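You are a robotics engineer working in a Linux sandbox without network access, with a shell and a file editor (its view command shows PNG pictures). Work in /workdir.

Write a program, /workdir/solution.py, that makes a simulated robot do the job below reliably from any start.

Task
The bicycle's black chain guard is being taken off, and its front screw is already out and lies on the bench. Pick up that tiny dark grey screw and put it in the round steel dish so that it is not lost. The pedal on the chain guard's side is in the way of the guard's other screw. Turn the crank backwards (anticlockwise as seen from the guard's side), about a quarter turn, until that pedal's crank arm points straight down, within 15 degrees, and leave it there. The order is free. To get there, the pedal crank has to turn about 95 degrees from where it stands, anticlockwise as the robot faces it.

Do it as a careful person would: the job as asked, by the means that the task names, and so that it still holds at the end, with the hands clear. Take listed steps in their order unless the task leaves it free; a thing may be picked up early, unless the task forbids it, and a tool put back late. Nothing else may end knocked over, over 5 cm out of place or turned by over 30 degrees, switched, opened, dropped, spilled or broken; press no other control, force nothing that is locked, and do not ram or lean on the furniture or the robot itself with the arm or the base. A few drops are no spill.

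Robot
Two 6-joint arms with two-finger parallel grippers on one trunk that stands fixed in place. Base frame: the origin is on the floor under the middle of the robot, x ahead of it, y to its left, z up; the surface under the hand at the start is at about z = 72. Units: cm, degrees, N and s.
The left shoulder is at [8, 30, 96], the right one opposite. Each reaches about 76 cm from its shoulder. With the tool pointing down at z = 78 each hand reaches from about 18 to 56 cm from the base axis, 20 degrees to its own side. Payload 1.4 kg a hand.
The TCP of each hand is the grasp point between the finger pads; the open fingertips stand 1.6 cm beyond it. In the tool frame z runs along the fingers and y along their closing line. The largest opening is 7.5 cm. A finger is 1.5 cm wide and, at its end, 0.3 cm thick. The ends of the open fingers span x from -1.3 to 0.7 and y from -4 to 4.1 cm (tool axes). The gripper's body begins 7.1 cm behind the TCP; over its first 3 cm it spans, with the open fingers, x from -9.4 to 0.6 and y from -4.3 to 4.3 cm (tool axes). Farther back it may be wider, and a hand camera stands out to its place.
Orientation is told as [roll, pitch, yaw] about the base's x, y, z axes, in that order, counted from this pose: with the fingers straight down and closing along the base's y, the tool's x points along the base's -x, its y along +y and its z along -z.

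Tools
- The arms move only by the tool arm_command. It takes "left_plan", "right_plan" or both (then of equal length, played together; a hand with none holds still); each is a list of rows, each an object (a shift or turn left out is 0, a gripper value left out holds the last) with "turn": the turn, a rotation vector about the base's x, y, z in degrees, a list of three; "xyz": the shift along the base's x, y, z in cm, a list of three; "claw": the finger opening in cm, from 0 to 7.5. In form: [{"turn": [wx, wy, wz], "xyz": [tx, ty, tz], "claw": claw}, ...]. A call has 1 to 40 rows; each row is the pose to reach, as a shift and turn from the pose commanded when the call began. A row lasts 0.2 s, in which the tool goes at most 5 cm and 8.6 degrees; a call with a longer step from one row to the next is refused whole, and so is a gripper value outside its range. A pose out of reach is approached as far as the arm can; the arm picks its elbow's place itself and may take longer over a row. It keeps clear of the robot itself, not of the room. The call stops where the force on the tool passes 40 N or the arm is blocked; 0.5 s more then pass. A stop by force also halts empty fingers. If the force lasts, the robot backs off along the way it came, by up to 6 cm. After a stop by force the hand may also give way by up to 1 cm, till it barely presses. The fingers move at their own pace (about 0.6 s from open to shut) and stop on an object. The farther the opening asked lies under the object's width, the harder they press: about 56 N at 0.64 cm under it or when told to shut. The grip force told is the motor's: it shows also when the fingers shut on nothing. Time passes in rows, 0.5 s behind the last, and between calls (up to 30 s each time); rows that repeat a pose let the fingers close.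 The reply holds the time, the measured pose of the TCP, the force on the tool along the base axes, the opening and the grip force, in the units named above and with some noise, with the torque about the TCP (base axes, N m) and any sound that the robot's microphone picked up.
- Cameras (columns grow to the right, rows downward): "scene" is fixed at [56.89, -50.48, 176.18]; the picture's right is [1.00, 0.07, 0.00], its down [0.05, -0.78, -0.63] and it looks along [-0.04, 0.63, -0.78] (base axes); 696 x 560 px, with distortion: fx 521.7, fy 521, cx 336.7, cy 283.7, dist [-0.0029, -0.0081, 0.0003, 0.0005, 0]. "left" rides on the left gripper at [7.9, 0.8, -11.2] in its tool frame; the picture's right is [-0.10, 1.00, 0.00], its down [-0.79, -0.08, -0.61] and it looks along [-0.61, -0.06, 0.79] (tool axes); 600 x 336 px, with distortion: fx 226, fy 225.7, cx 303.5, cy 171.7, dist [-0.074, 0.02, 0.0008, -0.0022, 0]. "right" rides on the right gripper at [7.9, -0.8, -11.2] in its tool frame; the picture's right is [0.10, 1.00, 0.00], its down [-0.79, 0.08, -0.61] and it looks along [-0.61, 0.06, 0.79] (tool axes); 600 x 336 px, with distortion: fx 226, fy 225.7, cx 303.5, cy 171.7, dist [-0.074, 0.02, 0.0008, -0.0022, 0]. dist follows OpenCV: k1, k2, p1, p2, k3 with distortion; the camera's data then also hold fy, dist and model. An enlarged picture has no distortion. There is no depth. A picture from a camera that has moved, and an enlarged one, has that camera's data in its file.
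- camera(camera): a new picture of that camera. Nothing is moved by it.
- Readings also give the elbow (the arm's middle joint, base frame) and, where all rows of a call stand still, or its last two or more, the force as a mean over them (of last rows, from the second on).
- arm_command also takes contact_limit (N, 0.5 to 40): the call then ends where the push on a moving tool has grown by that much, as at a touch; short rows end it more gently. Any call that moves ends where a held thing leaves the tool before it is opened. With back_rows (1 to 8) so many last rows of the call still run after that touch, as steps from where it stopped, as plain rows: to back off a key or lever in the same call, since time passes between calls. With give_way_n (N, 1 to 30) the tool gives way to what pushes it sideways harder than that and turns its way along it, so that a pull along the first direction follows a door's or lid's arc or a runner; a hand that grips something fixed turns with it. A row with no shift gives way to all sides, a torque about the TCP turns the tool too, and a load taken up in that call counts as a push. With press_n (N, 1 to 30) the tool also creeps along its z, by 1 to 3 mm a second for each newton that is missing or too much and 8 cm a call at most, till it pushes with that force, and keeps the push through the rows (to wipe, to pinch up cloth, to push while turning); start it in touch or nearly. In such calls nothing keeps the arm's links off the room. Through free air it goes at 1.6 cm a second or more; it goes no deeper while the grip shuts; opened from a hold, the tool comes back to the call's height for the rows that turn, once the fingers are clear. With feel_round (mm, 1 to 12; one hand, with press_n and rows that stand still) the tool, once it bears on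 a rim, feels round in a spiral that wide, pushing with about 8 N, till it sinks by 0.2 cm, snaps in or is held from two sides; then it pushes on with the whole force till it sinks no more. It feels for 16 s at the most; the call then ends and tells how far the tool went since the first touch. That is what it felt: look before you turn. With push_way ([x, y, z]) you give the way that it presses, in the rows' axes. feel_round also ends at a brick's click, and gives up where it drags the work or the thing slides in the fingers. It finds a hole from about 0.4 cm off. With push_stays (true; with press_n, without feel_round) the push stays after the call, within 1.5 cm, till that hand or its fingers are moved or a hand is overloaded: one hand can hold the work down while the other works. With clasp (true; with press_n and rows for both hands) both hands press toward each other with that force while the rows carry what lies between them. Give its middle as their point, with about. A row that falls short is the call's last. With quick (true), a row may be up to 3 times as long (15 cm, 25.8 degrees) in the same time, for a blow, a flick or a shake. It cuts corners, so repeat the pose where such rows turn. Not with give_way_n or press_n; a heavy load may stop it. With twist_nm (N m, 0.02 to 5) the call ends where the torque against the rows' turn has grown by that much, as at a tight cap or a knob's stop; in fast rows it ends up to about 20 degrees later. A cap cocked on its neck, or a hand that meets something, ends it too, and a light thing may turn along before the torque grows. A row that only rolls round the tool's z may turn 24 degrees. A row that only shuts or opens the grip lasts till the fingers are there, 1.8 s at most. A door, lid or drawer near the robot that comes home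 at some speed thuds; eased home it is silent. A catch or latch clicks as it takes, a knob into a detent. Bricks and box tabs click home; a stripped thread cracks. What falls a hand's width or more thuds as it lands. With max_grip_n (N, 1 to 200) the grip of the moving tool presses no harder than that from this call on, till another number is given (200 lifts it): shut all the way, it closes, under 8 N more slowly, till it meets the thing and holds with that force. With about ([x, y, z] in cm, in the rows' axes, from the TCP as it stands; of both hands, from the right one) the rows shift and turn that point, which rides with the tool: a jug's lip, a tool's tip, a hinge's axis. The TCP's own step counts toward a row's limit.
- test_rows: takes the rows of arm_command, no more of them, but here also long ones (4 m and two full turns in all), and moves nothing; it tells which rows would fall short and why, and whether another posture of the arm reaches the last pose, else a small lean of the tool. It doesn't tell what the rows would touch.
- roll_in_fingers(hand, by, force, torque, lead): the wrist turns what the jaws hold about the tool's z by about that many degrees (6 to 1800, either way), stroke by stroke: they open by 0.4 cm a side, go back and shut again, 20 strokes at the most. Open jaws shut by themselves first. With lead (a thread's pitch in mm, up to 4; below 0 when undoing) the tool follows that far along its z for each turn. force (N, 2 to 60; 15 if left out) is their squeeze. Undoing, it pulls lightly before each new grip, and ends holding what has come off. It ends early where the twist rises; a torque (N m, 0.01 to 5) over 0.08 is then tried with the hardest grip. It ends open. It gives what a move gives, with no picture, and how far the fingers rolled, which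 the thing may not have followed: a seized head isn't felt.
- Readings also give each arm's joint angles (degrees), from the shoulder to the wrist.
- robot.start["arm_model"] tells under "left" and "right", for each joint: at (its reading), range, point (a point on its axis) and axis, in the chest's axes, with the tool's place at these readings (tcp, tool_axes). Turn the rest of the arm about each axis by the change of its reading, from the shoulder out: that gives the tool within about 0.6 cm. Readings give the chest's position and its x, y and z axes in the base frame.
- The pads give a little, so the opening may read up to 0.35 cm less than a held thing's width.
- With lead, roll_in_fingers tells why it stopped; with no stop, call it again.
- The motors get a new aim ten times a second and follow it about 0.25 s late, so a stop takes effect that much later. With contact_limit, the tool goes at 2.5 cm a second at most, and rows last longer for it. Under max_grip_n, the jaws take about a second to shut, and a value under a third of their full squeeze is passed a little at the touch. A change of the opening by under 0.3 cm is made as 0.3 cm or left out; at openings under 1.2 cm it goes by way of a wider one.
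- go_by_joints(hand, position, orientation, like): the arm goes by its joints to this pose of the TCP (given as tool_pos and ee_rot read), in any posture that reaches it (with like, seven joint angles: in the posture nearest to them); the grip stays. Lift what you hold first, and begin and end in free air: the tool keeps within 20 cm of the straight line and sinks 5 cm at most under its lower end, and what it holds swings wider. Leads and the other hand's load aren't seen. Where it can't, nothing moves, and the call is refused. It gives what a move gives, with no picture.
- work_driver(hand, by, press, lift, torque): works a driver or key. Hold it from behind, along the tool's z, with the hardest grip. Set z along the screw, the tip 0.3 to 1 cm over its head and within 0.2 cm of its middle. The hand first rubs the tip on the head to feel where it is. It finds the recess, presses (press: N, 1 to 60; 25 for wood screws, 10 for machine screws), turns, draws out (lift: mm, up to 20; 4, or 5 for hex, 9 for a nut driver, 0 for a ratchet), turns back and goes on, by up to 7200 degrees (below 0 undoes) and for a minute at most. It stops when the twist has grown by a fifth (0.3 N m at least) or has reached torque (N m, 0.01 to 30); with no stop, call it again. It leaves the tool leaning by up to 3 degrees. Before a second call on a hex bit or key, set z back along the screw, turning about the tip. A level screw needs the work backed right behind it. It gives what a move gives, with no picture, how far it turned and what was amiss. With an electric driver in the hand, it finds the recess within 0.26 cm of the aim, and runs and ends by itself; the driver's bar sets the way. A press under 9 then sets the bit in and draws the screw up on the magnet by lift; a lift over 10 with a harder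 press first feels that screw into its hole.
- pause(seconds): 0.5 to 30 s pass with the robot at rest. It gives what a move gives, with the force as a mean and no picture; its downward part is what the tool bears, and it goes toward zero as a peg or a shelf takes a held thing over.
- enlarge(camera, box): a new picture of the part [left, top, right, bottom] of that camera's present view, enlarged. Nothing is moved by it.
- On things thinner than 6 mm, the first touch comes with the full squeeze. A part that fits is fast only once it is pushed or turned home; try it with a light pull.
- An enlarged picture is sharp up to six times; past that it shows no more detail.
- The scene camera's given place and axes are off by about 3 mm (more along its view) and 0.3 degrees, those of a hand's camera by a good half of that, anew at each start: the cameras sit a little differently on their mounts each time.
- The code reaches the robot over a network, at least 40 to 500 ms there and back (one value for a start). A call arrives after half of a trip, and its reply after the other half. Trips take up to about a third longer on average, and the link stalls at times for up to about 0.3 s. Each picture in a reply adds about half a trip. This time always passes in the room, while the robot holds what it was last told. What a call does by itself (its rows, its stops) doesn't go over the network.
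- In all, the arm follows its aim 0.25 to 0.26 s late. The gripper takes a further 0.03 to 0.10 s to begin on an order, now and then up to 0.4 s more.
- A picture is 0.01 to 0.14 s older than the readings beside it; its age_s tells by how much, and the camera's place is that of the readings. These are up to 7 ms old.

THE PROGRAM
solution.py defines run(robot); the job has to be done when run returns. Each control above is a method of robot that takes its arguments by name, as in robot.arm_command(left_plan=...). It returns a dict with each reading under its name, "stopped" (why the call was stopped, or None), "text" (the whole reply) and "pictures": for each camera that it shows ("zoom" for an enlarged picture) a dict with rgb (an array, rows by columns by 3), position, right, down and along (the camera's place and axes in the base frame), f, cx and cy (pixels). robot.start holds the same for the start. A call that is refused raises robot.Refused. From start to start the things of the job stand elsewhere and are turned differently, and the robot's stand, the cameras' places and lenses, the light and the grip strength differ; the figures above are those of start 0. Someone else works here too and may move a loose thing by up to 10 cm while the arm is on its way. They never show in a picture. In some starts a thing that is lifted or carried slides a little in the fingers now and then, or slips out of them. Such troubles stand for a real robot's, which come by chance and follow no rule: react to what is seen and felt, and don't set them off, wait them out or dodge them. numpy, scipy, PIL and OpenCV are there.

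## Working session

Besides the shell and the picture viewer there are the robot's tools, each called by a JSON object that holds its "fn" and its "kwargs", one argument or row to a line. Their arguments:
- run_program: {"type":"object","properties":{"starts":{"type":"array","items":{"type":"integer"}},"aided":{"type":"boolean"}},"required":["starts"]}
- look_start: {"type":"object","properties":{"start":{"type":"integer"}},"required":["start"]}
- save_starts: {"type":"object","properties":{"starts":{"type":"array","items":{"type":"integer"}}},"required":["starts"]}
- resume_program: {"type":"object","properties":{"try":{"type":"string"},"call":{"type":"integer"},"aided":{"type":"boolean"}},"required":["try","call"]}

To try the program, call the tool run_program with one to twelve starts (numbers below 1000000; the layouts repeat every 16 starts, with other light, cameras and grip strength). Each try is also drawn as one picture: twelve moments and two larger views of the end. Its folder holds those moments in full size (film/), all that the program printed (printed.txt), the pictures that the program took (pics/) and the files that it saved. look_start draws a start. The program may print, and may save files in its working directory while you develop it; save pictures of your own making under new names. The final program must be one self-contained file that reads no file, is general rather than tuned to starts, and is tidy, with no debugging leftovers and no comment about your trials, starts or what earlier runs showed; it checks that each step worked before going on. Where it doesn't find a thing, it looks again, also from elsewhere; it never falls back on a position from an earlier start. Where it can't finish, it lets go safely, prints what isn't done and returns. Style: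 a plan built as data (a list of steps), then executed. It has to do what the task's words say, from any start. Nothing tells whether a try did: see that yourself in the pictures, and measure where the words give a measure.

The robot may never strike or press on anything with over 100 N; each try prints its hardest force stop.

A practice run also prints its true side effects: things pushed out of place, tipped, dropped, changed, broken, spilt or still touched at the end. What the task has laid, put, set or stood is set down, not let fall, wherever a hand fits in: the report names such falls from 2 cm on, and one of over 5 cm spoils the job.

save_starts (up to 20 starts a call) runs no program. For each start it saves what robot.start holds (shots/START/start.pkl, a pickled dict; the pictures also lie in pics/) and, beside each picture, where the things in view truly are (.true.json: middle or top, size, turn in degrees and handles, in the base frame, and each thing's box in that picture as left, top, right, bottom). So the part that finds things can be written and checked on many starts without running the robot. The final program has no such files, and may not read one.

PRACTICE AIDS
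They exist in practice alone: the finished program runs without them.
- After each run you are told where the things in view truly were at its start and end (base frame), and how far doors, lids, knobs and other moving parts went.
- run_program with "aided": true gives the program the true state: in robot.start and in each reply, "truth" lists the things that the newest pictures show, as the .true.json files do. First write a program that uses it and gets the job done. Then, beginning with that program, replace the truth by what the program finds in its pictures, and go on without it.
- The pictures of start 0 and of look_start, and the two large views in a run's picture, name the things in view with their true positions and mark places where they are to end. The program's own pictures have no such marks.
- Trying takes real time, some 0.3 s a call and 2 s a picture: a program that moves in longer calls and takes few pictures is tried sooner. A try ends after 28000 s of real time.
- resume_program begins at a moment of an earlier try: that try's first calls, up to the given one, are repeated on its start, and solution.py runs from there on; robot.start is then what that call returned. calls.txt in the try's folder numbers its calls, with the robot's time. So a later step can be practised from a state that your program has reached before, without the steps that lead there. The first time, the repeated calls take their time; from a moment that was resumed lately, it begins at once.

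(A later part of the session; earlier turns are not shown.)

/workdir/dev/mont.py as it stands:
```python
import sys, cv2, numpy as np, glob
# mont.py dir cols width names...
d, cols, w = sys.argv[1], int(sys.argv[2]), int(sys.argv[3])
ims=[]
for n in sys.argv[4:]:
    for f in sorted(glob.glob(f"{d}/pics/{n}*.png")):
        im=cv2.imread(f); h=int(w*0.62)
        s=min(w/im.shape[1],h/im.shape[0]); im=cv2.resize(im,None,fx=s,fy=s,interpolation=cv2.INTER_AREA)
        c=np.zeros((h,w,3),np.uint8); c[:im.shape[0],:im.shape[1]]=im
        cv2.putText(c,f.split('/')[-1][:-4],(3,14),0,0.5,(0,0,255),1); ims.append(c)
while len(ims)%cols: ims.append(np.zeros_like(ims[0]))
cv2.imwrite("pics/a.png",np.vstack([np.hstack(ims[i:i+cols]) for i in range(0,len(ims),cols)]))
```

{"fn": "run_program", "kwargs": {
  "starts": [40005,51211,62413,73600,84801,96002,107203,118404,129606,140807,152008,163209]
}}

```text
start 40005: the program ran to its end; ended at 148 s after 103 calls; force stops 0; side effects: none; picture: runs/026_start40005/film.png
truly, at the start (base frame, cm): front guard screw middle [55.5, 3.3, 72.7], turned -138.0 degrees; steel parts dish middle [49.5, -16.0, 74.1], turned -63.0 degrees; pedal crank middle [68.4, -4.9, 105.8], turned to 44.0 degrees (shut 0.0, open 360.0); flat screwdriver middle [43.4, -37.9, 73.1], turned -60.0 degrees; right pedal middle [54.8, 13.0, 107.1], turned to -0.0 degrees (shut 0.0, open 360.0); brown rag middle [67.2, 31.2, 73.5], its own corners [[72.3, 33.5, 72.1], [69.8, 41.2, 72.0], [65.0, 32.9, 72.1], [73.1, 26.1, 72.1]], 25% lying open; bicycle stand middle [69.9, 43.4, 88.6], turned to -0.0 degrees (shut 0.0, open 72.0); stand catch middle [61.8, 48.6, 109.1], turned to -0.0 degrees (shut 0.0, open 90.0); rear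 sprocket middle [65.2, 45.2, 111.2], turned to 105.5 degrees (shut 0.0, open 360.0); rear brake stirrup middle [69.5, 9.6, 105.3], slid to -0.0 (shut 0.0, open 0.4); rear wheel middle [69.9, 45.1, 111.2], turned to 0.0 degrees (shut 0.0, open 360.0); chain guard middle [64.5, 9.0, 111.3], turned -90.0 degrees; pliers handle middle [78.7, 18.6, 72.9], turned to -0.0 degrees (shut -13.0, open 22.0)
truly, at the end (base frame, cm): front guard screw middle [49.1, -16.0, 74.1], turned -163.0 degrees; steel parts dish middle [49.5, -16.0, 74.1], turned -63.0 degrees; pedal crank middle [68.4, -4.9, 105.8], turned to -51.2 degrees (shut 0.0, open 360.0); flat screwdriver middle [43.4, -37.9, 73.1], turned -60.0 degrees; right pedal middle [54.7, -5.1, 88.0], turned to 90.4 degrees (shut 0.0, open 360.0); rear guard bracket middle [63.6, 19.2, 111.0], turned to -0.0 degrees (shut 0.0, open 0.0); rear guard screw middle [63.3, 18.4, 112.7], turned -90.0 degrees; stand catch middle [61.8, 48.6, 109.1], turned to -0.0 degrees (shut 0.0, open 90.0)
truly, parts that move: pedal crank turns from 0 (shut) to 360 (open) degrees: 44 at the start, -51.2 to 44 on the way, -51.2 at the end; right pedal turns from 0 (shut) to 360 (open) degrees: -0 at the start, -0.3 to 94 on the way, 90.4 at the end; bicycle stand turns from 0 (shut) to 72 (open) degrees: -0 at the start, -0 to -0 on the way, -0 at the end; stand catch turns from 0 (shut) to 90 (open) degrees: -0 at the start, -0 to -0 on the way, -0 at the end; rear sprocket turns from 0 (shut) to 360 (open) degrees: 105.5 at the start, -122.9 to 105.5 on the way, -122.9 at the end; rear brake stirrup slides from 0 (shut) to 4 (open) mm: -0 at the start, -0 to -0 on the way, -0 at the end; rear wheel turns from 0 (shut) to 360 (open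) degrees: 0 at the start, 0 to 0.4 on the way, 0.4 at the end; pliers handle turns from -13 (shut) to 22 (open) degrees: -0 at the start, -0 to -0 on the way, -0 at the end
The screw is in the dish and the crank points down.

start 51211: the program ran to its end; ended at 151 s after 101 calls; force stops 0; side effects: none; picture: runs/026_start51211/film.png
truly, at the start (base frame, cm): front guard screw middle [54.7, 4.5, 72.7], turned 103.0 degrees; steel parts dish middle [53.2, -11.9, 74.1], turned -150.0 degrees; pedal crank middle [68.4, -4.9, 105.8], turned to 44.0 degrees (shut 0.0, open 360.0); flat screwdriver middle [43.4, -33.5, 73.1], turned -60.0 degrees; right pedal middle [54.8, 13.0, 107.1], turned to -0.0 degrees (shut 0.0, open 360.0); brown rag middle [67.2, 31.2, 73.5], its own corners [[72.3, 33.5, 72.1], [69.8, 41.2, 72.0], [65.0, 32.9, 72.1], [73.1, 26.1, 72.1]], 25% lying open; bicycle stand middle [69.9, 43.4, 88.6], turned to -0.0 degrees (shut 0.0, open 72.0); stand catch middle [61.8, 48.6, 109.1], turned to -0.0 degrees (shut 0.0, open 90.0); rear sprocket middle [65.2, 45.2, 111.2], turned to 105.5 degrees (shut 0.0, open 360.0); rear brake stirrup middle [69.5, 9.6, 105.3], slid to -0.0 (shut 0.0, open 0.4); rear wheel middle [69.9, 45.1, 111.2], turned to 0.0 degrees (shut 0.0, open 360.0); chain guard middle [64.5, 9.0, 111.3], turned -90.0 degrees; pliers handle middle [78.7, 18.6, 72.9], turned to -0.0 degrees (shut -13.0, open 22.0)
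truly, at the end (base frame, cm): front guard screw middle [53.2, -12.0, 74.1], turned 81.0 degrees; steel parts dish middle [53.2, -11.9, 74.1], turned -150.0 degrees; pedal crank middle [68.4, -4.9, 105.8], turned to -49.5 degrees (shut 0.0, open 360.0); flat screwdriver middle [43.4, -33.5, 73.1], turned -60.0 degrees; right pedal middle [54.7, -4.6, 88.0], turned to 93.7 degrees (shut 0.0, open 360.0); rear guard bracket middle [63.6, 19.2, 111.0], turned to -0.0 degrees (shut 0.0, open 0.0); rear guard screw middle [63.3, 18.4, 112.7], turned -90.0 degrees; stand catch middle [61.8, 48.6, 109.2], turned to -0.0 degrees (shut 0.0, open 90.0)
truly, parts that move: pedal crank turns from 0 (shut) to 360 (open) degrees: 44 at the start, -49.5 to 44 on the way, -49.5 at the end; right pedal turns from 0 (shut) to 360 (open) degrees: -0 at the start, -1.8 to 93.7 on the way, 93.7 at the end; bicycle stand turns from 0 (shut) to 72 (open) degrees: -0 at the start, -0 to -0 on the way, -0 at the end; stand catch turns from 0 (shut) to 90 (open) degrees: -0 at the start, -0 to -0 on the way, -0 at the end; rear sprocket turns from 0 (shut) to 360 (open) degrees: 105.5 at the start, -118.8 to 105.5 on the way, -118.8 at the end; rear brake stirrup slides from 0 (shut) to 4 (open) mm: -0 at the start, -0 to -0 on the way, -0 at the end; rear wheel turns from 0 (shut) to 360 (open) degrees: 0 at the start, 0 to 0 on the way, 0 at the end; pliers handle turns from -13 (shut) to 22 (open) degrees: -0 at the start, -0 to -0 on the way, -0 at the end
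The screw is in the dish and the crank points down.

start 62413: the program ran to its end; ended at 162 s after 98 calls; force stops 0; side effects: none; picture: runs/026_start62413/film.png
truly, at the start (base frame, cm): front guard screw middle [66.7, -3.3, 72.7], turned -139.0 degrees; steel parts dish middle [53.0, -23.9, 74.1], turned -168.0 degrees; pedal crank middle [73.4, -4.9, 105.8], turned to 44.0 degrees (shut 0.0, open 360.0); flat screwdriver middle [59.0, -47.6, 73.1], turned -60.0 degrees; right pedal middle [59.8, 13.0, 107.1], turned to -0.0 degrees (shut 0.0, open 360.0); brown rag middle [72.2, 31.2, 73.5], its own corners [[77.3, 33.5, 72.1], [74.8, 41.2, 72.0], [70.0, 32.9, 72.1], [78.1, 26.1, 72.1]], 25% lying open; bicycle stand middle [74.9, 43.4, 88.6], turned to -0.0 degrees (shut 0.0, open 72.0); rear sprocket middle [70.2, 45.2, 111.2], turned to 105.5 degrees (shut 0.0, open 360.0); lower bell crank middle [72.2, -11.2, 110.0], turned to -0.0 degrees (shut -1.0, open 5.0); rear brake stirrup middle [74.5, 9.6, 105.3], slid to -0.0 (shut 0.0, open 0.4); rear wheel middle [74.9, 45.1, 111.2], turned to 0.0 degrees (shut 0.0, open 360.0)
truly, at the end (base frame, cm): front guard screw middle [52.8, -24.1, 74.1], turned -155.0 degrees; steel parts dish middle [53.0, -23.9, 74.1], turned -168.0 degrees; pedal crank middle [73.4, -4.9, 105.8], turned to -51.8 degrees (shut 0.0, open 360.0); flat screwdriver middle [59.0, -47.6, 73.1], turned -60.0 degrees; right pedal middle [59.7, -5.3, 88.0], turned to 94.4 degrees (shut 0.0, open 360.0)
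truly, parts that move: pedal crank turns from 0 (shut) to 360 (open) degrees: 44 at the start, -51.8 to 44 on the way, -51.8 at the end; right pedal turns from 0 (shut) to 360 (open) degrees: -0 at the start, -1.8 to 94.4 on the way, 94.4 at the end; bicycle stand turns from 0 (shut) to 72 (open) degrees: -0 at the start, -0 to -0 on the way, -0 at the end; rear sprocket turns from 0 (shut) to 360 (open) degrees: 105.5 at the start, -124.4 to 105.5 on the way, -124.4 at the end; lower bell crank turns from -1 (shut) to 5 (open) degrees: -0 at the start, -0 to -0 on the way, -0 at the end; rear brake stirrup slides from 0 (shut) to 4 (open) mm: -0 at the start, -0 to -0 on the way, -0 at the end; rear wheel turns from 0 (shut) to 360 (open) degrees: 0 at the start, 0 to 0 on the way, 0 at the end; stand catch turns from 0 (shut) to 90 (open) degrees: -0 at the start, -0 to -0 on the way, -0 at the end
The screw is in the dish and the crank points down.

start 73600: the program ran to its end; ended at 159 s after 99 calls; force stops 0; side effects: none; picture: runs/026_start73600/film.png
truly, at the start (base frame, cm): front guard screw middle [59.3, 2.3, 72.7], turned -46.0 degrees; steel parts dish middle [62.1, -12.5, 74.1], turned -16.0 degrees; pedal crank middle [73.4, 0.1, 105.8], turned to 44.0 degrees (shut 0.0, open 360.0); flat screwdriver middle [48.4, -39.6, 73.1], turned -60.0 degrees; right pedal middle [59.8, 18.0, 107.1], turned to -0.0 degrees (shut 0.0, open 360.0); brown rag middle [72.2, 36.2, 73.5], its own corners [[77.3, 38.5, 72.1], [74.8, 46.2, 72.0], [70.0, 37.9, 72.1], [78.1, 31.1, 72.1]], 25% lying open; bicycle stand middle [74.9, 48.4, 88.6], turned to -0.0 degrees (shut 0.0, open 72.0); rear brake stirrup middle [74.5, 14.6,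 105.3], slid to -0.0 (shut 0.0, open 0.4); rear sprocket middle [70.2, 50.2, 111.2], turned to 105.5 degrees (shut 0.0, open 360.0); chain guard middle [69.5, 14.0, 111.3], turned -90.0 degrees
truly, at the end (base frame, cm): front guard screw middle [62.0, -12.8, 74.1], turned -58.0 degrees; steel parts dish middle [62.1, -12.5, 74.1], turned -16.0 degrees; pedal crank middle [73.4, 0.1, 105.8], turned to -48.0 degrees (shut 0.0, open 360.0); flat screwdriver middle [48.4, -39.6, 73.1], turned -60.0 degrees
truly, parts that move: pedal crank turns from 0 (shut) to 360 (open) degrees: 44 at the start, -48 to 44 on the way, -48 at the end; right pedal turns from 0 (shut) to 360 (open) degrees: -0 at the start, -2.6 to 94.4 on the way, 94.4 at the end; bicycle stand turns from 0 (shut) to 72 (open) degrees: -0 at the start, -0 to -0 on the way, -0 at the end; rear brake stirrup slides from 0 (shut) to 4 (open) mm: -0 at the start, -0 to -0 on the way, -0 at the end; rear sprocket turns from 0 (shut) to 360 (open) degrees: 105.5 at the start, 104.8 to 105.5 on the way, 104.8 at the end; front guard bracket turns from 0 (shut) to 0 (open) degrees: -0 at the start, -0 to -0 on the way, -0 at the end; long brake rod slides from -1 (shut) to 5 (open) mm: -0 at the start, -0 to -0 on the way, -0 at the end; lower bell crank turns from -1 (shut) to 5 (open) degrees: -0 at the start, -0 to -0 on the way, -0 at the end
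The screw is in the dish and the crank points down.

start 84801: the program ran to its end; ended at 164 s after 95 calls; force stops 0; side effects: none; picture: runs/026_start84801/film.png
truly, at the start (base frame, cm): front guard screw middle [60.3, -5.8, 72.7], turned -75.0 degrees; steel parts dish middle [63.8, -21.6, 74.1], turned -124.0 degrees; pedal crank middle [73.4, 5.1, 105.8], turned to 44.0 degrees (shut 0.0, open 360.0); flat screwdriver middle [48.4, -42.7, 73.1], turned -60.0 degrees; right pedal middle [59.8, 23.0, 107.1], turned to -0.0 degrees (shut 0.0, open 360.0); rear guard bracket middle [68.6, 29.2, 111.0], turned to -0.0 degrees (shut 0.0, open 0.0); brown rag middle [72.2, 41.2, 73.5], its own corners [[77.3, 43.5, 72.1], [74.8, 51.2, 72.0], [70.0, 42.9, 72.1], [78.1, 36.1, 72.1]], 25% lying open; chain guard middle [69.5, 19.0, 111.3], turned -90.0 degrees; bicycle stand middle [74.9, 53.4, 88.6], turned to -0.0 degrees (shut 0.0, open 72.0); front wheel middle [70.3, -56.6, 106.2], turned to 0.9 degrees (shut 0.0, open 360.0); stand catch middle [66.8, 58.6, 109.1], turned to -0.0 degrees (shut 0.0, open 90.0)
truly, at the end (base frame, cm): front guard screw middle [64.4, -21.4, 74.1], turned -99.0 degrees; steel parts dish middle [63.8, -21.6, 74.1], turned -124.0 degrees; pedal crank middle [73.4, 5.1, 105.8], turned to -49.2 degrees (shut 0.0, open 360.0); flat screwdriver middle [48.4, -42.7, 73.1], turned -60.0 degrees; right pedal middle [59.7, 5.5, 88.0], turned to 95.2 degrees (shut 0.0, open 360.0)
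truly, parts that move: pedal crank turns from 0 (shut) to 360 (open) degrees: 44 at the start, -49.2 to 44 on the way, -49.2 at the end; right pedal turns from 0 (shut) to 360 (open) degrees: -0 at the start, -0 to 95.3 on the way, 95.2 at the end; rear guard bracket turns from 0 (shut) to 0 (open) degrees: -0 at the start, -0 to -0 on the way, -0 at the end; bicycle stand turns from 0 (shut) to 72 (open) degrees: -0 at the start, -0 to -0 on the way, -0 at the end; front wheel turns from 0 (shut) to 360 (open) degrees: 0.9 at the start, 0.9 to 0.9 on the way, 0.9 at the end; stand catch turns from 0 (shut) to 90 (open) degrees: -0 at the start, -0 to -0 on the way, -0 at the end; long brake rod slides from -1 (shut) to 5 (open) mm: -0 at the start, -0 to -0 on the way, -0 at the end; front guard bracket turns from 0 (shut) to 0 (open) degrees: -0 at the start, -0 to -0 on the way, -0 at the end
The screw is in the dish and the crank points down.

start 96002: the program ran to its end; ended at 159 s after 97 calls; force stops 0; side effects: none; picture: runs/026_start96002/film.png
truly, at the start (base frame, cm): front guard screw middle [63.6, -6.9, 72.7], turned 121.0 degrees; steel parts dish middle [70.2, -21.1, 74.1], turned 10.0 degrees; pedal crank middle [78.4, 0.1, 105.8], turned to 44.0 degrees (shut 0.0, open 360.0); flat screwdriver middle [65.7, -42.6, 73.1], turned -60.0 degrees; right pedal middle [64.8, 18.0, 107.1], turned to -0.0 degrees (shut 0.0, open 360.0); brown rag middle [77.2, 36.2, 73.5], its own corners [[82.3, 38.5, 72.1], [79.8, 46.2, 72.0], [75.0, 37.9, 72.1], [83.1, 31.1, 72.1]], 25% lying open; bicycle stand middle [79.9, 48.4, 88.6], turned to -0.0 degrees (shut 0.0, open 72.0); stand catch middle [71.8, 53.6, 109.1], turned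 to -0.0 degrees (shut 0.0, open 90.0)
truly, at the end (base frame, cm): front guard screw middle [70.1, -20.8, 74.1], turned 111.0 degrees; steel parts dish middle [70.2, -21.1, 74.1], turned 10.0 degrees; pedal crank middle [78.4, 0.1, 105.8], turned to -49.0 degrees (shut 0.0, open 360.0)
truly, parts that move: pedal crank turns from 0 (shut) to 360 (open) degrees: 44 at the start, -49 to 44 on the way, -49 at the end; right pedal turns from 0 (shut) to 360 (open) degrees: -0 at the start, -1.2 to 93.6 on the way, 93.5 at the end; bicycle stand turns from 0 (shut) to 72 (open) degrees: -0 at the start, -0 to -0 on the way, -0 at the end; stand catch turns from 0 (shut) to 90 (open) degrees: -0 at the start, -0 to -0 on the way, -0 at the end; rear guard bracket turns from 0 (shut) to 0 (open) degrees: -0 at the start, -0 to -0 on the way, -0 at the end; lower bell crank turns from -1 (shut) to 5 (open) degrees: -0 at the start, -0 to -0 on the way, -0 at the end; rear brake stirrup slides from 0 (shut) to 4 (open) mm: -0 at the start, -0 to -0 on the way, -0 at the end; left pedal turns from 0 (shut) to 360 (open) degrees: -0 at the start, -0 to -0 on the way, -0 at the end
The screw is in the dish and the crank points down.

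start 107203: the program ran to its end; ended at 188 s after 93 calls; force stops 0; side effects: none; picture: runs/026_start107203/film.png
truly, at the start (base frame, cm): front guard screw middle [57.5, 5.4, 72.7], turned 84.0 degrees; steel parts dish middle [63.7, -13.1, 74.1], turned 73.0 degrees; pedal crank middle [68.4, 5.1, 105.8], turned to 44.0 degrees (shut 0.0, open 360.0); flat screwdriver middle [48.7, -37.6, 73.1], turned -60.0 degrees; right pedal middle [54.8, 23.0, 107.1], turned to -0.0 degrees (shut 0.0, open 360.0); brown rag middle [67.2, 41.2, 73.5], its own corners [[72.3, 43.5, 72.1], [69.8, 51.2, 72.0], [65.0, 42.9, 72.1], [73.1, 36.1, 72.1]], 25% lying open; rear brake stirrup middle [69.5, 19.6, 105.3], slid to -0.0 (shut 0.0, open 0.4); chain guard middle [64.5, 19.0, 111.3], turned -90.0 degrees; bicycle stand middle [69.9, 53.4, 88.6], turned to -0.0 degrees (shut 0.0, open 72.0); front wheel middle [65.3, -56.6, 106.2], turned to 0.9 degrees (shut 0.0, open 360.0); pliers handle middle [78.7, 28.6, 72.9], turned to -0.0 degrees (shut -13.0, open 22.0); rear sprocket middle [65.2, 55.2, 111.2], turned to 105.5 degrees (shut 0.0, open 360.0)
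truly, at the end (base frame, cm): front guard screw middle [63.6, -12.5, 73.8], turned 42.0 degrees; steel parts dish middle [63.7, -13.1, 74.1], turned 73.0 degrees; pedal crank middle [68.4, 5.1, 105.8], turned to -50.3 degrees (shut 0.0, open 360.0); flat screwdriver middle [48.7, -37.6, 73.1], turned -60.0 degrees; rear guard bracket middle [63.6, 29.2, 111.0], turned to -0.0 degrees (shut 0.0, open 0.0); rear guard screw middle [63.3, 28.4, 112.7], turned -90.0 degrees; right pedal middle [54.7, 5.2, 88.0], turned to 93.7 degrees (shut 0.0, open 360.0); chain guard middle [64.5, 18.9, 111.3], turned -90.0 degrees
truly, parts that move: pedal crank turns from 0 (shut) to 360 (open) degrees: 44 at the start, -50.3 to 44 on the way, -50.3 at the end; right pedal turns from 0 (shut) to 360 (open) degrees: -0 at the start, -1 to 93.8 on the way, 93.7 at the end; rear brake stirrup slides from 0 (shut) to 4 (open) mm: -0 at the start, -0 to -0 on the way, -0 at the end; bicycle stand turns from 0 (shut) to 72 (open) degrees: -0 at the start, -0 to -0 on the way, -0 at the end; front wheel turns from 0 (shut) to 360 (open) degrees: 0.9 at the start, 0.9 to 0.9 on the way, 0.9 at the end; pliers handle turns from -13 (shut) to 22 (open) degrees: -0 at the start, -0 to -0 on the way, -0 at the end; rear sprocket turns from 0 (shut) to 360 (open) degrees: 105.5 at the start, -120.8 to 105.5 on the way, -120.8 at the end; long brake rod slides from -1 (shut) to 5 (open) mm: -0 at the start, -0 to -0 on the way, -0 at the end
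The screw is in the dish and the crank points down.

start 118404: the program ran to its end; ended at 148 s after 96 calls; force stops 0; side effects: none; picture: runs/026_start118404/film.png
truly, at the start (base frame, cm): front guard screw middle [53.1, 3.1, 72.7], turned 112.0 degrees; steel parts dish middle [53.3, -9.2, 74.1], turned 174.0 degrees; pedal crank middle [68.4, 0.1, 105.8], turned to 44.0 degrees (shut 0.0, open 360.0); flat screwdriver middle [43.4, -27.4, 73.1], turned -60.0 degrees; right pedal middle [54.8, 18.0, 107.1], turned to -0.0 degrees (shut 0.0, open 360.0); brown rag middle [67.2, 36.2, 73.5], its own corners [[72.3, 38.5, 72.1], [69.8, 46.2, 72.0], [65.0, 37.9, 72.1], [73.1, 31.1, 72.1]], 25% lying open; bicycle stand middle [69.9, 48.4, 88.6], turned to -0.0 degrees (shut 0.0, open 72.0); rear brake stirrup middle [69.5, 14.6, 105.3], slid to -0.0 (shut 0.0, open 0.4); chain guard middle [64.5, 14.0, 111.3], turned -90.0 degrees; rear sprocket middle [65.2, 50.2, 111.2], turned to 105.5 degrees (shut 0.0, open 360.0); lower bell crank middle [67.2, -6.2, 110.0], turned to -0.0 degrees (shut -1.0, open 5.0); pliers handle middle [78.7, 23.6, 72.9], turned to -0.0 degrees (shut -13.0, open 22.0); rear wheel middle [69.9, 50.1, 111.2], turned to 0.0 degrees (shut 0.0, open 360.0); front wheel middle [65.3, -61.6, 106.2], turned to 0.9 degrees (shut 0.0, open 360.0)
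truly, at the end (base frame, cm): front guard screw middle [53.1, -9.1, 74.1], turned 140.0 degrees; steel parts dish middle [53.3, -9.2, 74.1], turned 174.0 degrees; pedal crank middle [68.4, 0.1, 105.8], turned to -50.3 degrees (shut 0.0, open 360.0); flat screwdriver middle [43.4, -27.4, 73.1], turned -60.0 degrees; rear guard bracket middle [63.6, 24.2, 111.0], turned to -0.0 degrees (shut 0.0, open 0.0); rear guard screw middle [63.3, 23.4, 112.7], turned -90.0 degrees; right pedal middle [54.7, 0.2, 88.0], turned to 95.6 degrees (shut 0.0, open 360.0); stand catch middle [61.8, 53.6, 109.2], turned to -0.0 degrees (shut 0.0, open 90.0)
truly, parts that move: pedal crank turns from 0 (shut) to 360 (open) degrees: 44 at the start, -50.3 to 44 on the way, -50.3 at the end; right pedal turns from 0 (shut) to 360 (open) degrees: -0 at the start, -0 to 95.6 on the way, 95.6 at the end; bicycle stand turns from 0 (shut) to 72 (open) degrees: -0 at the start, -0 to -0 on the way, -0 at the end; rear brake stirrup slides from 0 (shut) to 4 (open) mm: -0 at the start, -0 to -0 on the way, -0 at the end; rear sprocket turns from 0 (shut) to 360 (open) degrees: 105.5 at the start, -120.7 to 105.5 on the way, -120.7 at the end; lower bell crank turns from -1 (shut) to 5 (open) degrees: -0 at the start, -0 to -0 on the way, -0 at the end; pliers handle turns from -13 (shut) to 22 (open) degrees: -0 at the start, -0 to -0 on the way, -0 at the end; rear wheel turns from 0 (shut) to 360 (open) degrees: 0 at the start, 0 to 0.1 on the way, 0.1 at the end
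The screw is in the dish and the crank points down.

start 129606: the program ran to its end; ended at 141 s after 96 calls; force stops 0; side effects: none; picture: runs/026_start129606/film.png
truly, at the start (base frame, cm): front guard screw middle [46.3, -12.4, 72.7], turned -149.0 degrees; steel parts dish middle [44.0, -32.4, 74.1], turned 19.0 degrees; pedal crank middle [68.4, 0.1, 105.8], turned to 44.0 degrees (shut 0.0, open 360.0); flat screwdriver middle [43.4, -55.2, 73.1], turned -60.0 degrees; right pedal middle [54.8, 18.0, 107.1], turned to -0.0 degrees (shut 0.0, open 360.0); brown rag middle [67.2, 36.2, 73.5], its own corners [[72.3, 38.5, 72.1], [69.8, 46.2, 72.0], [65.0, 37.9, 72.1], [73.1, 31.1, 72.1]], 25% lying open; rear guard bracket middle [63.6, 24.2, 111.0], turned to -0.0 degrees (shut 0.0, open 0.0); bicycle stand middle [69.9, 48.4, 88.6], turned to -0.0 degrees (shut 0.0, open 72.0); stand catch middle [61.8, 53.6, 109.1], turned to -0.0 degrees (shut 0.0, open 90.0); rear sprocket middle [65.2, 50.2, 111.2], turned to 105.5 degrees (shut 0.0, open 360.0); chain guard middle [64.5, 14.0, 111.3], turned -90.0 degrees; pliers handle middle [78.7, 23.6, 72.9], turned to -0.0 degrees (shut -13.0, open 22.0); rear wheel middle [69.9, 50.1, 111.2], turned to 0.0 degrees (shut 0.0, open 360.0); front wheel middle [65.3, -61.6, 106.2], turned to 0.9 degrees (shut 0.0, open 360.0)
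truly, at the end (base frame, cm): front guard screw middle [44.2, -32.7, 74.1], turned -176.0 degrees; steel parts dish middle [44.0, -32.4, 74.1], turned 19.0 degrees; pedal crank middle [68.4, 0.1, 105.8], turned to -51.1 degrees (shut 0.0, open 360.0); flat screwdriver middle [43.4, -55.2, 73.1], turned -60.0 degrees; rear guard bracket middle [63.6, 24.2, 111.0], turned to -0.0 degrees (shut 0.0, open 0.0); rear guard screw middle [63.3, 23.4, 112.7], turned -90.0 degrees; right pedal middle [54.7, -0.1, 88.0], turned to 94.9 degrees (shut 0.0, open 360.0)
truly, parts that move: pedal crank turns from 0 (shut) to 360 (open) degrees: 44 at the start, -51.1 to 44 on the way, -51.1 at the end; right pedal turns from 0 (shut) to 360 (open) degrees: -0 at the start, -0 to 94.9 on the way, 94.9 at the end; rear guard bracket turns from 0 (shut) to 0 (open) degrees: -0 at the start, -0 to -0 on the way, -0 at the end; bicycle stand turns from 0 (shut) to 72 (open) degrees: -0 at the start, -0 to -0 on the way, -0 at the end; stand catch turns from 0 (shut) to 90 (open) degrees: -0 at the start, -0 to -0 on the way, -0 at the end; rear sprocket turns from 0 (shut) to 360 (open) degrees: 105.5 at the start, -122.6 to 105.5 on the way, -122.6 at the end; pliers handle turns from -13 (shut) to 22 (open) degrees: -0 at the start, -0 to -0 on the way, -0 at the end; rear wheel turns from 0 (shut) to 360 (open) degrees: 0 at the start, 0 to 0.1 on the way, 0.1 at the end
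The screw is in the dish and the crank points down.

start 140807: the program ran to its end; ended at 146 s after 98 calls; force stops 0; side effects: none; picture: runs/026_start140807/film.png
truly, at the start (base frame, cm): front guard screw middle [60.5, 5.7, 72.7], turned -131.0 degrees; steel parts dish middle [49.7, -17.1, 74.1], turned -54.0 degrees; pedal crank middle [73.4, 0.1, 105.8], turned to 44.0 degrees (shut 0.0, open 360.0); flat screwdriver middle [48.4, -38.6, 73.1], turned -60.0 degrees; right pedal middle [59.8, 18.0, 107.1], turned to -0.0 degrees (shut 0.0, open 360.0); brown rag middle [72.2, 36.2, 73.5], its own corners [[77.3, 38.5, 72.1], [74.8, 46.2, 72.0], [70.0, 37.9, 72.1], [78.1, 31.1, 72.1]], 25% lying open; rear guard bracket middle [68.6, 24.2, 111.0], turned to -0.0 degrees (shut 0.0, open 0.0); rear guard screw middle [68.3, 23.4, 112.7], turned -90.0 degrees; bicycle stand middle [74.9, 48.4, 88.6], turned to -0.0 degrees (shut 0.0, open 72.0); rear brake stirrup middle [74.5, 14.6, 105.3], slid to -0.0 (shut 0.0, open 0.4); chain guard middle [69.5, 14.0, 111.3], turned -90.0 degrees
truly, at the end (base frame, cm): front guard screw middle [50.0, -17.1, 74.1], turned -177.0 degrees; steel parts dish middle [49.7, -17.1, 74.1], turned -54.0 degrees; pedal crank middle [73.4, 0.1, 105.8], turned to -49.5 degrees (shut 0.0, open 360.0); flat screwdriver middle [48.4, -38.6, 73.1], turned -60.0 degrees
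truly, parts that move: pedal crank turns from 0 (shut) to 360 (open) degrees: 44 at the start, -49.5 to 44 on the way, -49.5 at the end; right pedal turns from 0 (shut) to 360 (open) degrees: -0 at the start, -0.5 to 96.4 on the way, 96.4 at the end; rear guard bracket turns from 0 (shut) to 0 (open) degrees: -0 at the start, -0 to -0 on the way, -0 at the end; bicycle stand turns from 0 (shut) to 72 (open) degrees: -0 at the start, -0 to -0 on the way, -0 at the end; rear brake stirrup slides from 0 (shut) to 4 (open) mm: -0 at the start, -0 to -0 on the way, -0 at the end; long brake rod slides from -1 (shut) to 5 (open) mm: -0 at the start, -0 to -0 on the way, -0 at the end; lower bell crank turns from -1 (shut) to 5 (open) degrees: -0 at the start, -0 to -0 on the way, -0 at the end; pliers handle turns from -13 (shut) to 22 (open) degrees: -0 at the start, -0 to -0 on the way, -0 at the end
The screw is in the dish and the crank points down.

start 152008: the program ran to its end; ended at 185 s after 102 calls; force stops 0; side effects: none; picture: runs/026_start152008/film.png
truly, at the start (base frame, cm): front guard screw middle [52.8, -3.0, 72.7], turned 104.0 degrees; steel parts dish middle [63.8, -16.8, 74.1], turned 117.0 degrees; pedal crank middle [73.4, 5.1, 105.8], turned to 44.0 degrees (shut 0.0, open 360.0); flat screwdriver middle [48.4, -41.5, 73.1], turned -60.0 degrees; right pedal middle [59.8, 23.0, 107.1], turned to -0.0 degrees (shut 0.0, open 360.0); rear guard bracket middle [68.6, 29.2, 111.0], turned to -0.0 degrees (shut 0.0, open 0.0); rear guard screw middle [68.3, 28.4, 112.7], turned -90.0 degrees; brown rag middle [72.2, 41.2, 73.5], its own corners [[77.3, 43.5, 72.1], [74.8, 51.2, 72.0], [70.0, 42.9, 72.1], [78.1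, 36.1, 72.1]], 25% lying open; rear brake stirrup middle [74.5, 19.6, 105.3], slid to -0.0 (shut 0.0, open 0.4); chain guard middle [69.5, 19.0, 111.3], turned -90.0 degrees; bicycle stand middle [74.9, 53.4, 88.6], turned to -0.0 degrees (shut 0.0, open 72.0); front wheel middle [70.3, -56.6, 106.2], turned to 0.9 degrees (shut 0.0, open 360.0)
truly, at the end (base frame, cm): front guard screw middle [63.4, -16.5, 73.8], turned 91.0 degrees; steel parts dish middle [63.8, -16.8, 74.1], turned 117.0 degrees; pedal crank middle [73.4, 5.1, 105.8], turned to -46.7 degrees (shut 0.0, open 360.0); flat screwdriver middle [48.4, -41.5, 73.1], turned -60.0 degrees; right pedal middle [59.7, 6.3, 88.0], turned to 89.2 degrees (shut 0.0, open 360.0); rear guard bracket middle [68.6, 29.2, 111.0], turned to -0.0 degrees (shut 0.0, open 0.0); rear guard screw middle [68.3, 28.4, 112.7], turned -90.0 degrees
truly, parts that move: pedal crank turns from 0 (shut) to 360 (open) degrees: 44 at the start, -46.7 to 44 on the way, -46.7 at the end; right pedal turns from 0 (shut) to 360 (open) degrees: -0 at the start, -2.8 to 89.2 on the way, 89.2 at the end; rear guard bracket turns from 0 (shut) to 0 (open) degrees: -0 at the start, -0 to -0 on the way, -0 at the end; rear brake stirrup slides from 0 (shut) to 4 (open) mm: -0 at the start, -0 to -0 on the way, -0 at the end; bicycle stand turns from 0 (shut) to 72 (open) degrees: -0 at the start, -0 to -0 on the way, -0 at the end; front wheel turns from 0 (shut) to 360 (open) degrees: 0.9 at the start, 0.9 to 0.9 on the way, 0.9 at the end; long brake rod slides from -1 (shut) to 5 (open) mm: -0 at the start, -0 to -0 on the way, -0 at the end; lower bell crank turns from -1 (shut) to 5 (open) degrees: -0 at the start, -0 to -0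 on the way, -0 at the end
The screw is in the dish and the crank points down.

start 163209: the program ran to its end; ended at 145 s after 98 calls; force stops 0; side effects: none; picture: runs/026_start163209/film.png
truly, at the start (base frame, cm): front guard screw middle [59.5, -0.9, 72.7], turned -114.0 degrees; steel parts dish middle [66.9, -16.4, 74.1], turned 18.0 degrees; pedal crank middle [78.4, 0.1, 105.8], turned to 44.0 degrees (shut 0.0, open 360.0); flat screwdriver middle [53.4, -38.3, 73.1], turned -60.0 degrees; right pedal middle [64.8, 18.0, 107.1], turned to -0.0 degrees (shut 0.0, open 360.0); brown rag middle [77.2, 36.2, 73.5], its own corners [[82.3, 38.5, 72.1], [79.8, 46.2, 72.0], [75.0, 37.9, 72.1], [83.1, 31.1, 72.1]], 25% lying open; rear guard bracket middle [73.6, 24.2, 111.0], turned to -0.0 degrees (shut 0.0, open 0.0); rear guard screw middle [73.3, 23.4, 112.7], turned -90.0 degrees; bicycle stand middle [79.9, 48.4, 88.6], turned to -0.0 degrees (shut 0.0, open 72.0)
truly, at the end (base frame, cm): front guard screw middle [66.9, -16.2, 74.1], turned -130.0 degrees; steel parts dish middle [66.9, -16.4, 74.1], turned 18.0 degrees; pedal crank middle [78.4, 0.1, 105.8], turned to -49.5 degrees (shut 0.0, open 360.0); flat screwdriver middle [53.4, -38.3, 73.1], turned -60.0 degrees
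truly, parts that move: pedal crank turns from 0 (shut) to 360 (open) degrees: 44 at the start, -49.5 to 44 on the way, -49.5 at the end; right pedal turns from 0 (shut) to 360 (open) degrees: -0 at the start, -1.4 to 93.8 on the way, 93.8 at the end; rear guard bracket turns from 0 (shut) to 0 (open) degrees: -0 at the start, -0 to -0 on the way, -0 at the end; bicycle stand turns from 0 (shut) to 72 (open) degrees: -0 at the start, -0 to -0 on the way, -0 at the end; long brake rod slides from -1 (shut) to 5 (open) mm: -0 at the start, -0 to -0 on the way, -0 at the end; rear brake stirrup slides from 0 (shut) to 4 (open) mm: -0 at the start, -0 to -0 on the way, -0 at the end; pliers handle turns from -13 (shut) to 22 (open) degrees: -0 at the start, -0 to -0 on the way, -0 at the end; left pedal turns from 0 (shut) to 360 (open) degrees: -0 at the start, -0 to -0 on the way, -0 at the end
The screw is in the dish and the crank points down.
```

```bash
cd /workdir && grep -n "DEV\|log(\|inject\|keep_" solution.py; ls runs/026_start73600 runs/026_start73600/film; ls runs/026_start73600/pics | tail -12; grep -rl "sprocket" runs/*start0 runs/*start112 runs/*start16 2>/dev/null | head
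```

```text
165:    logs = np.log(rgb.astype(np.float32) + 8)
241:    grey, inside = view.sample(np.log(blur(view.rgb.mean(-1, dtype=np.float32), 0.7) + 8), grid)
321:    grey = np.log(crop.mean(-1, dtype=np.float32) + 8)
349:        edges = edges_of(np.log(blur(np.float32(crop), 0.8) + 8), 0.03)[inner]
runs/026_start73600:
calls.txt
film
film.png
pics
printed.txt
solution.py

runs/026_start73600/film:
00_0s.png
01_13s.png
02_30s.png
03_40s.png
04_52s.png
05_64s.png
06_84s.png
07_93s.png
08_105s.png
09_118s.png
10_144s.png
11_159s.png
094_zoom.json
094_zoom.png
114_left.json
114_left.png
115_right.json
115_right.png
116_zoom.json
116_zoom.png
118_zoom.json
118_zoom.png
119_zoom.json
119_zoom.png
runs/002_start0/printed.txt
runs/003_start0/log.pkl
runs/006_start0/cal.pkl
runs/006_start0/log.pkl
runs/007_start0/views.pkl
```

View /workdir/runs/026_start73600/film.png

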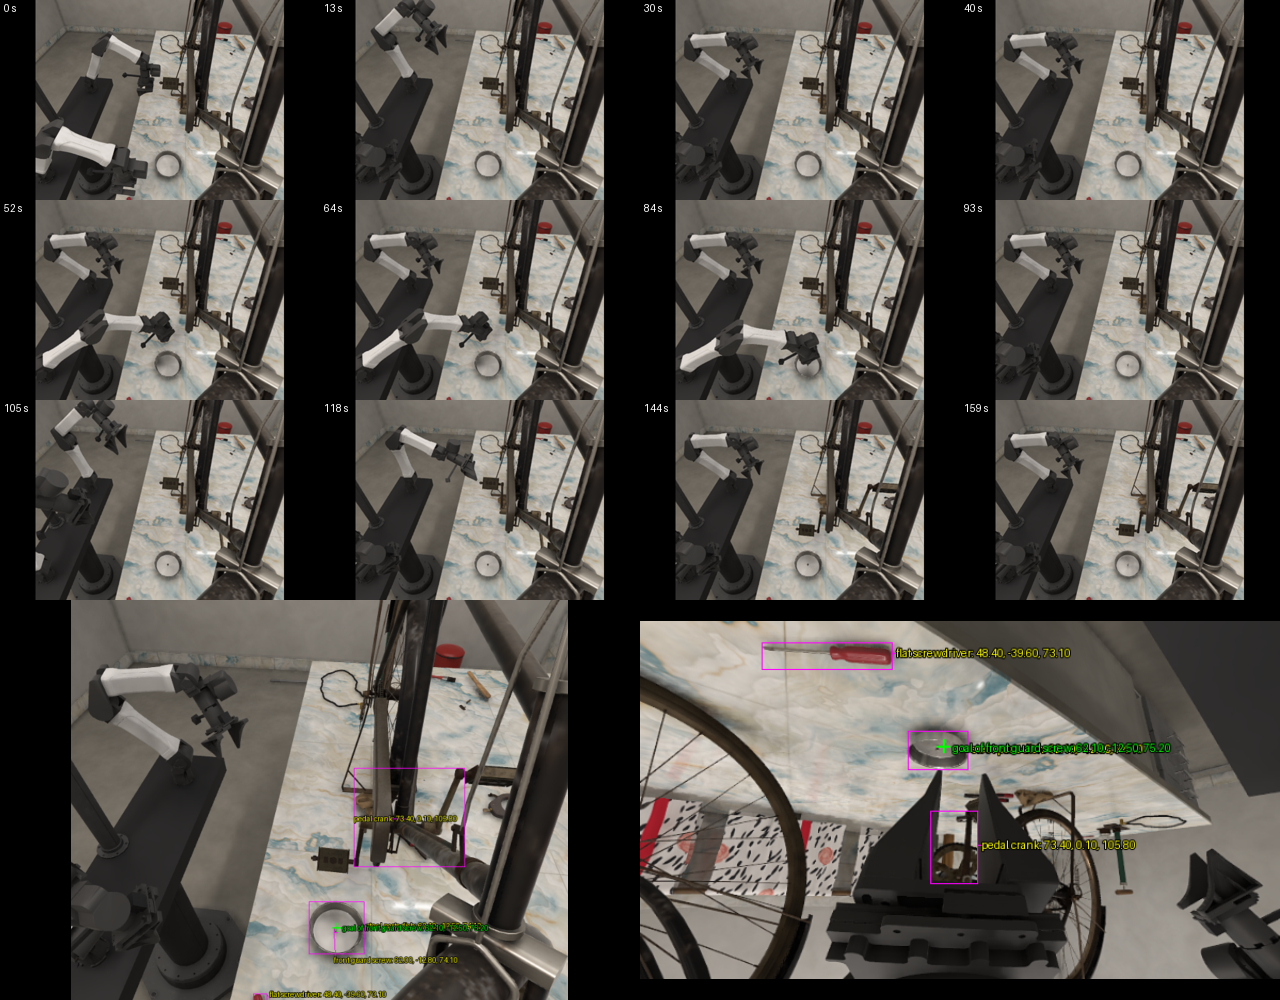

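```bash
cd /workdir && python3 dev/mont.py runs/026_start73600 2 700 093 094 118 119
```

```text
(no output)
```

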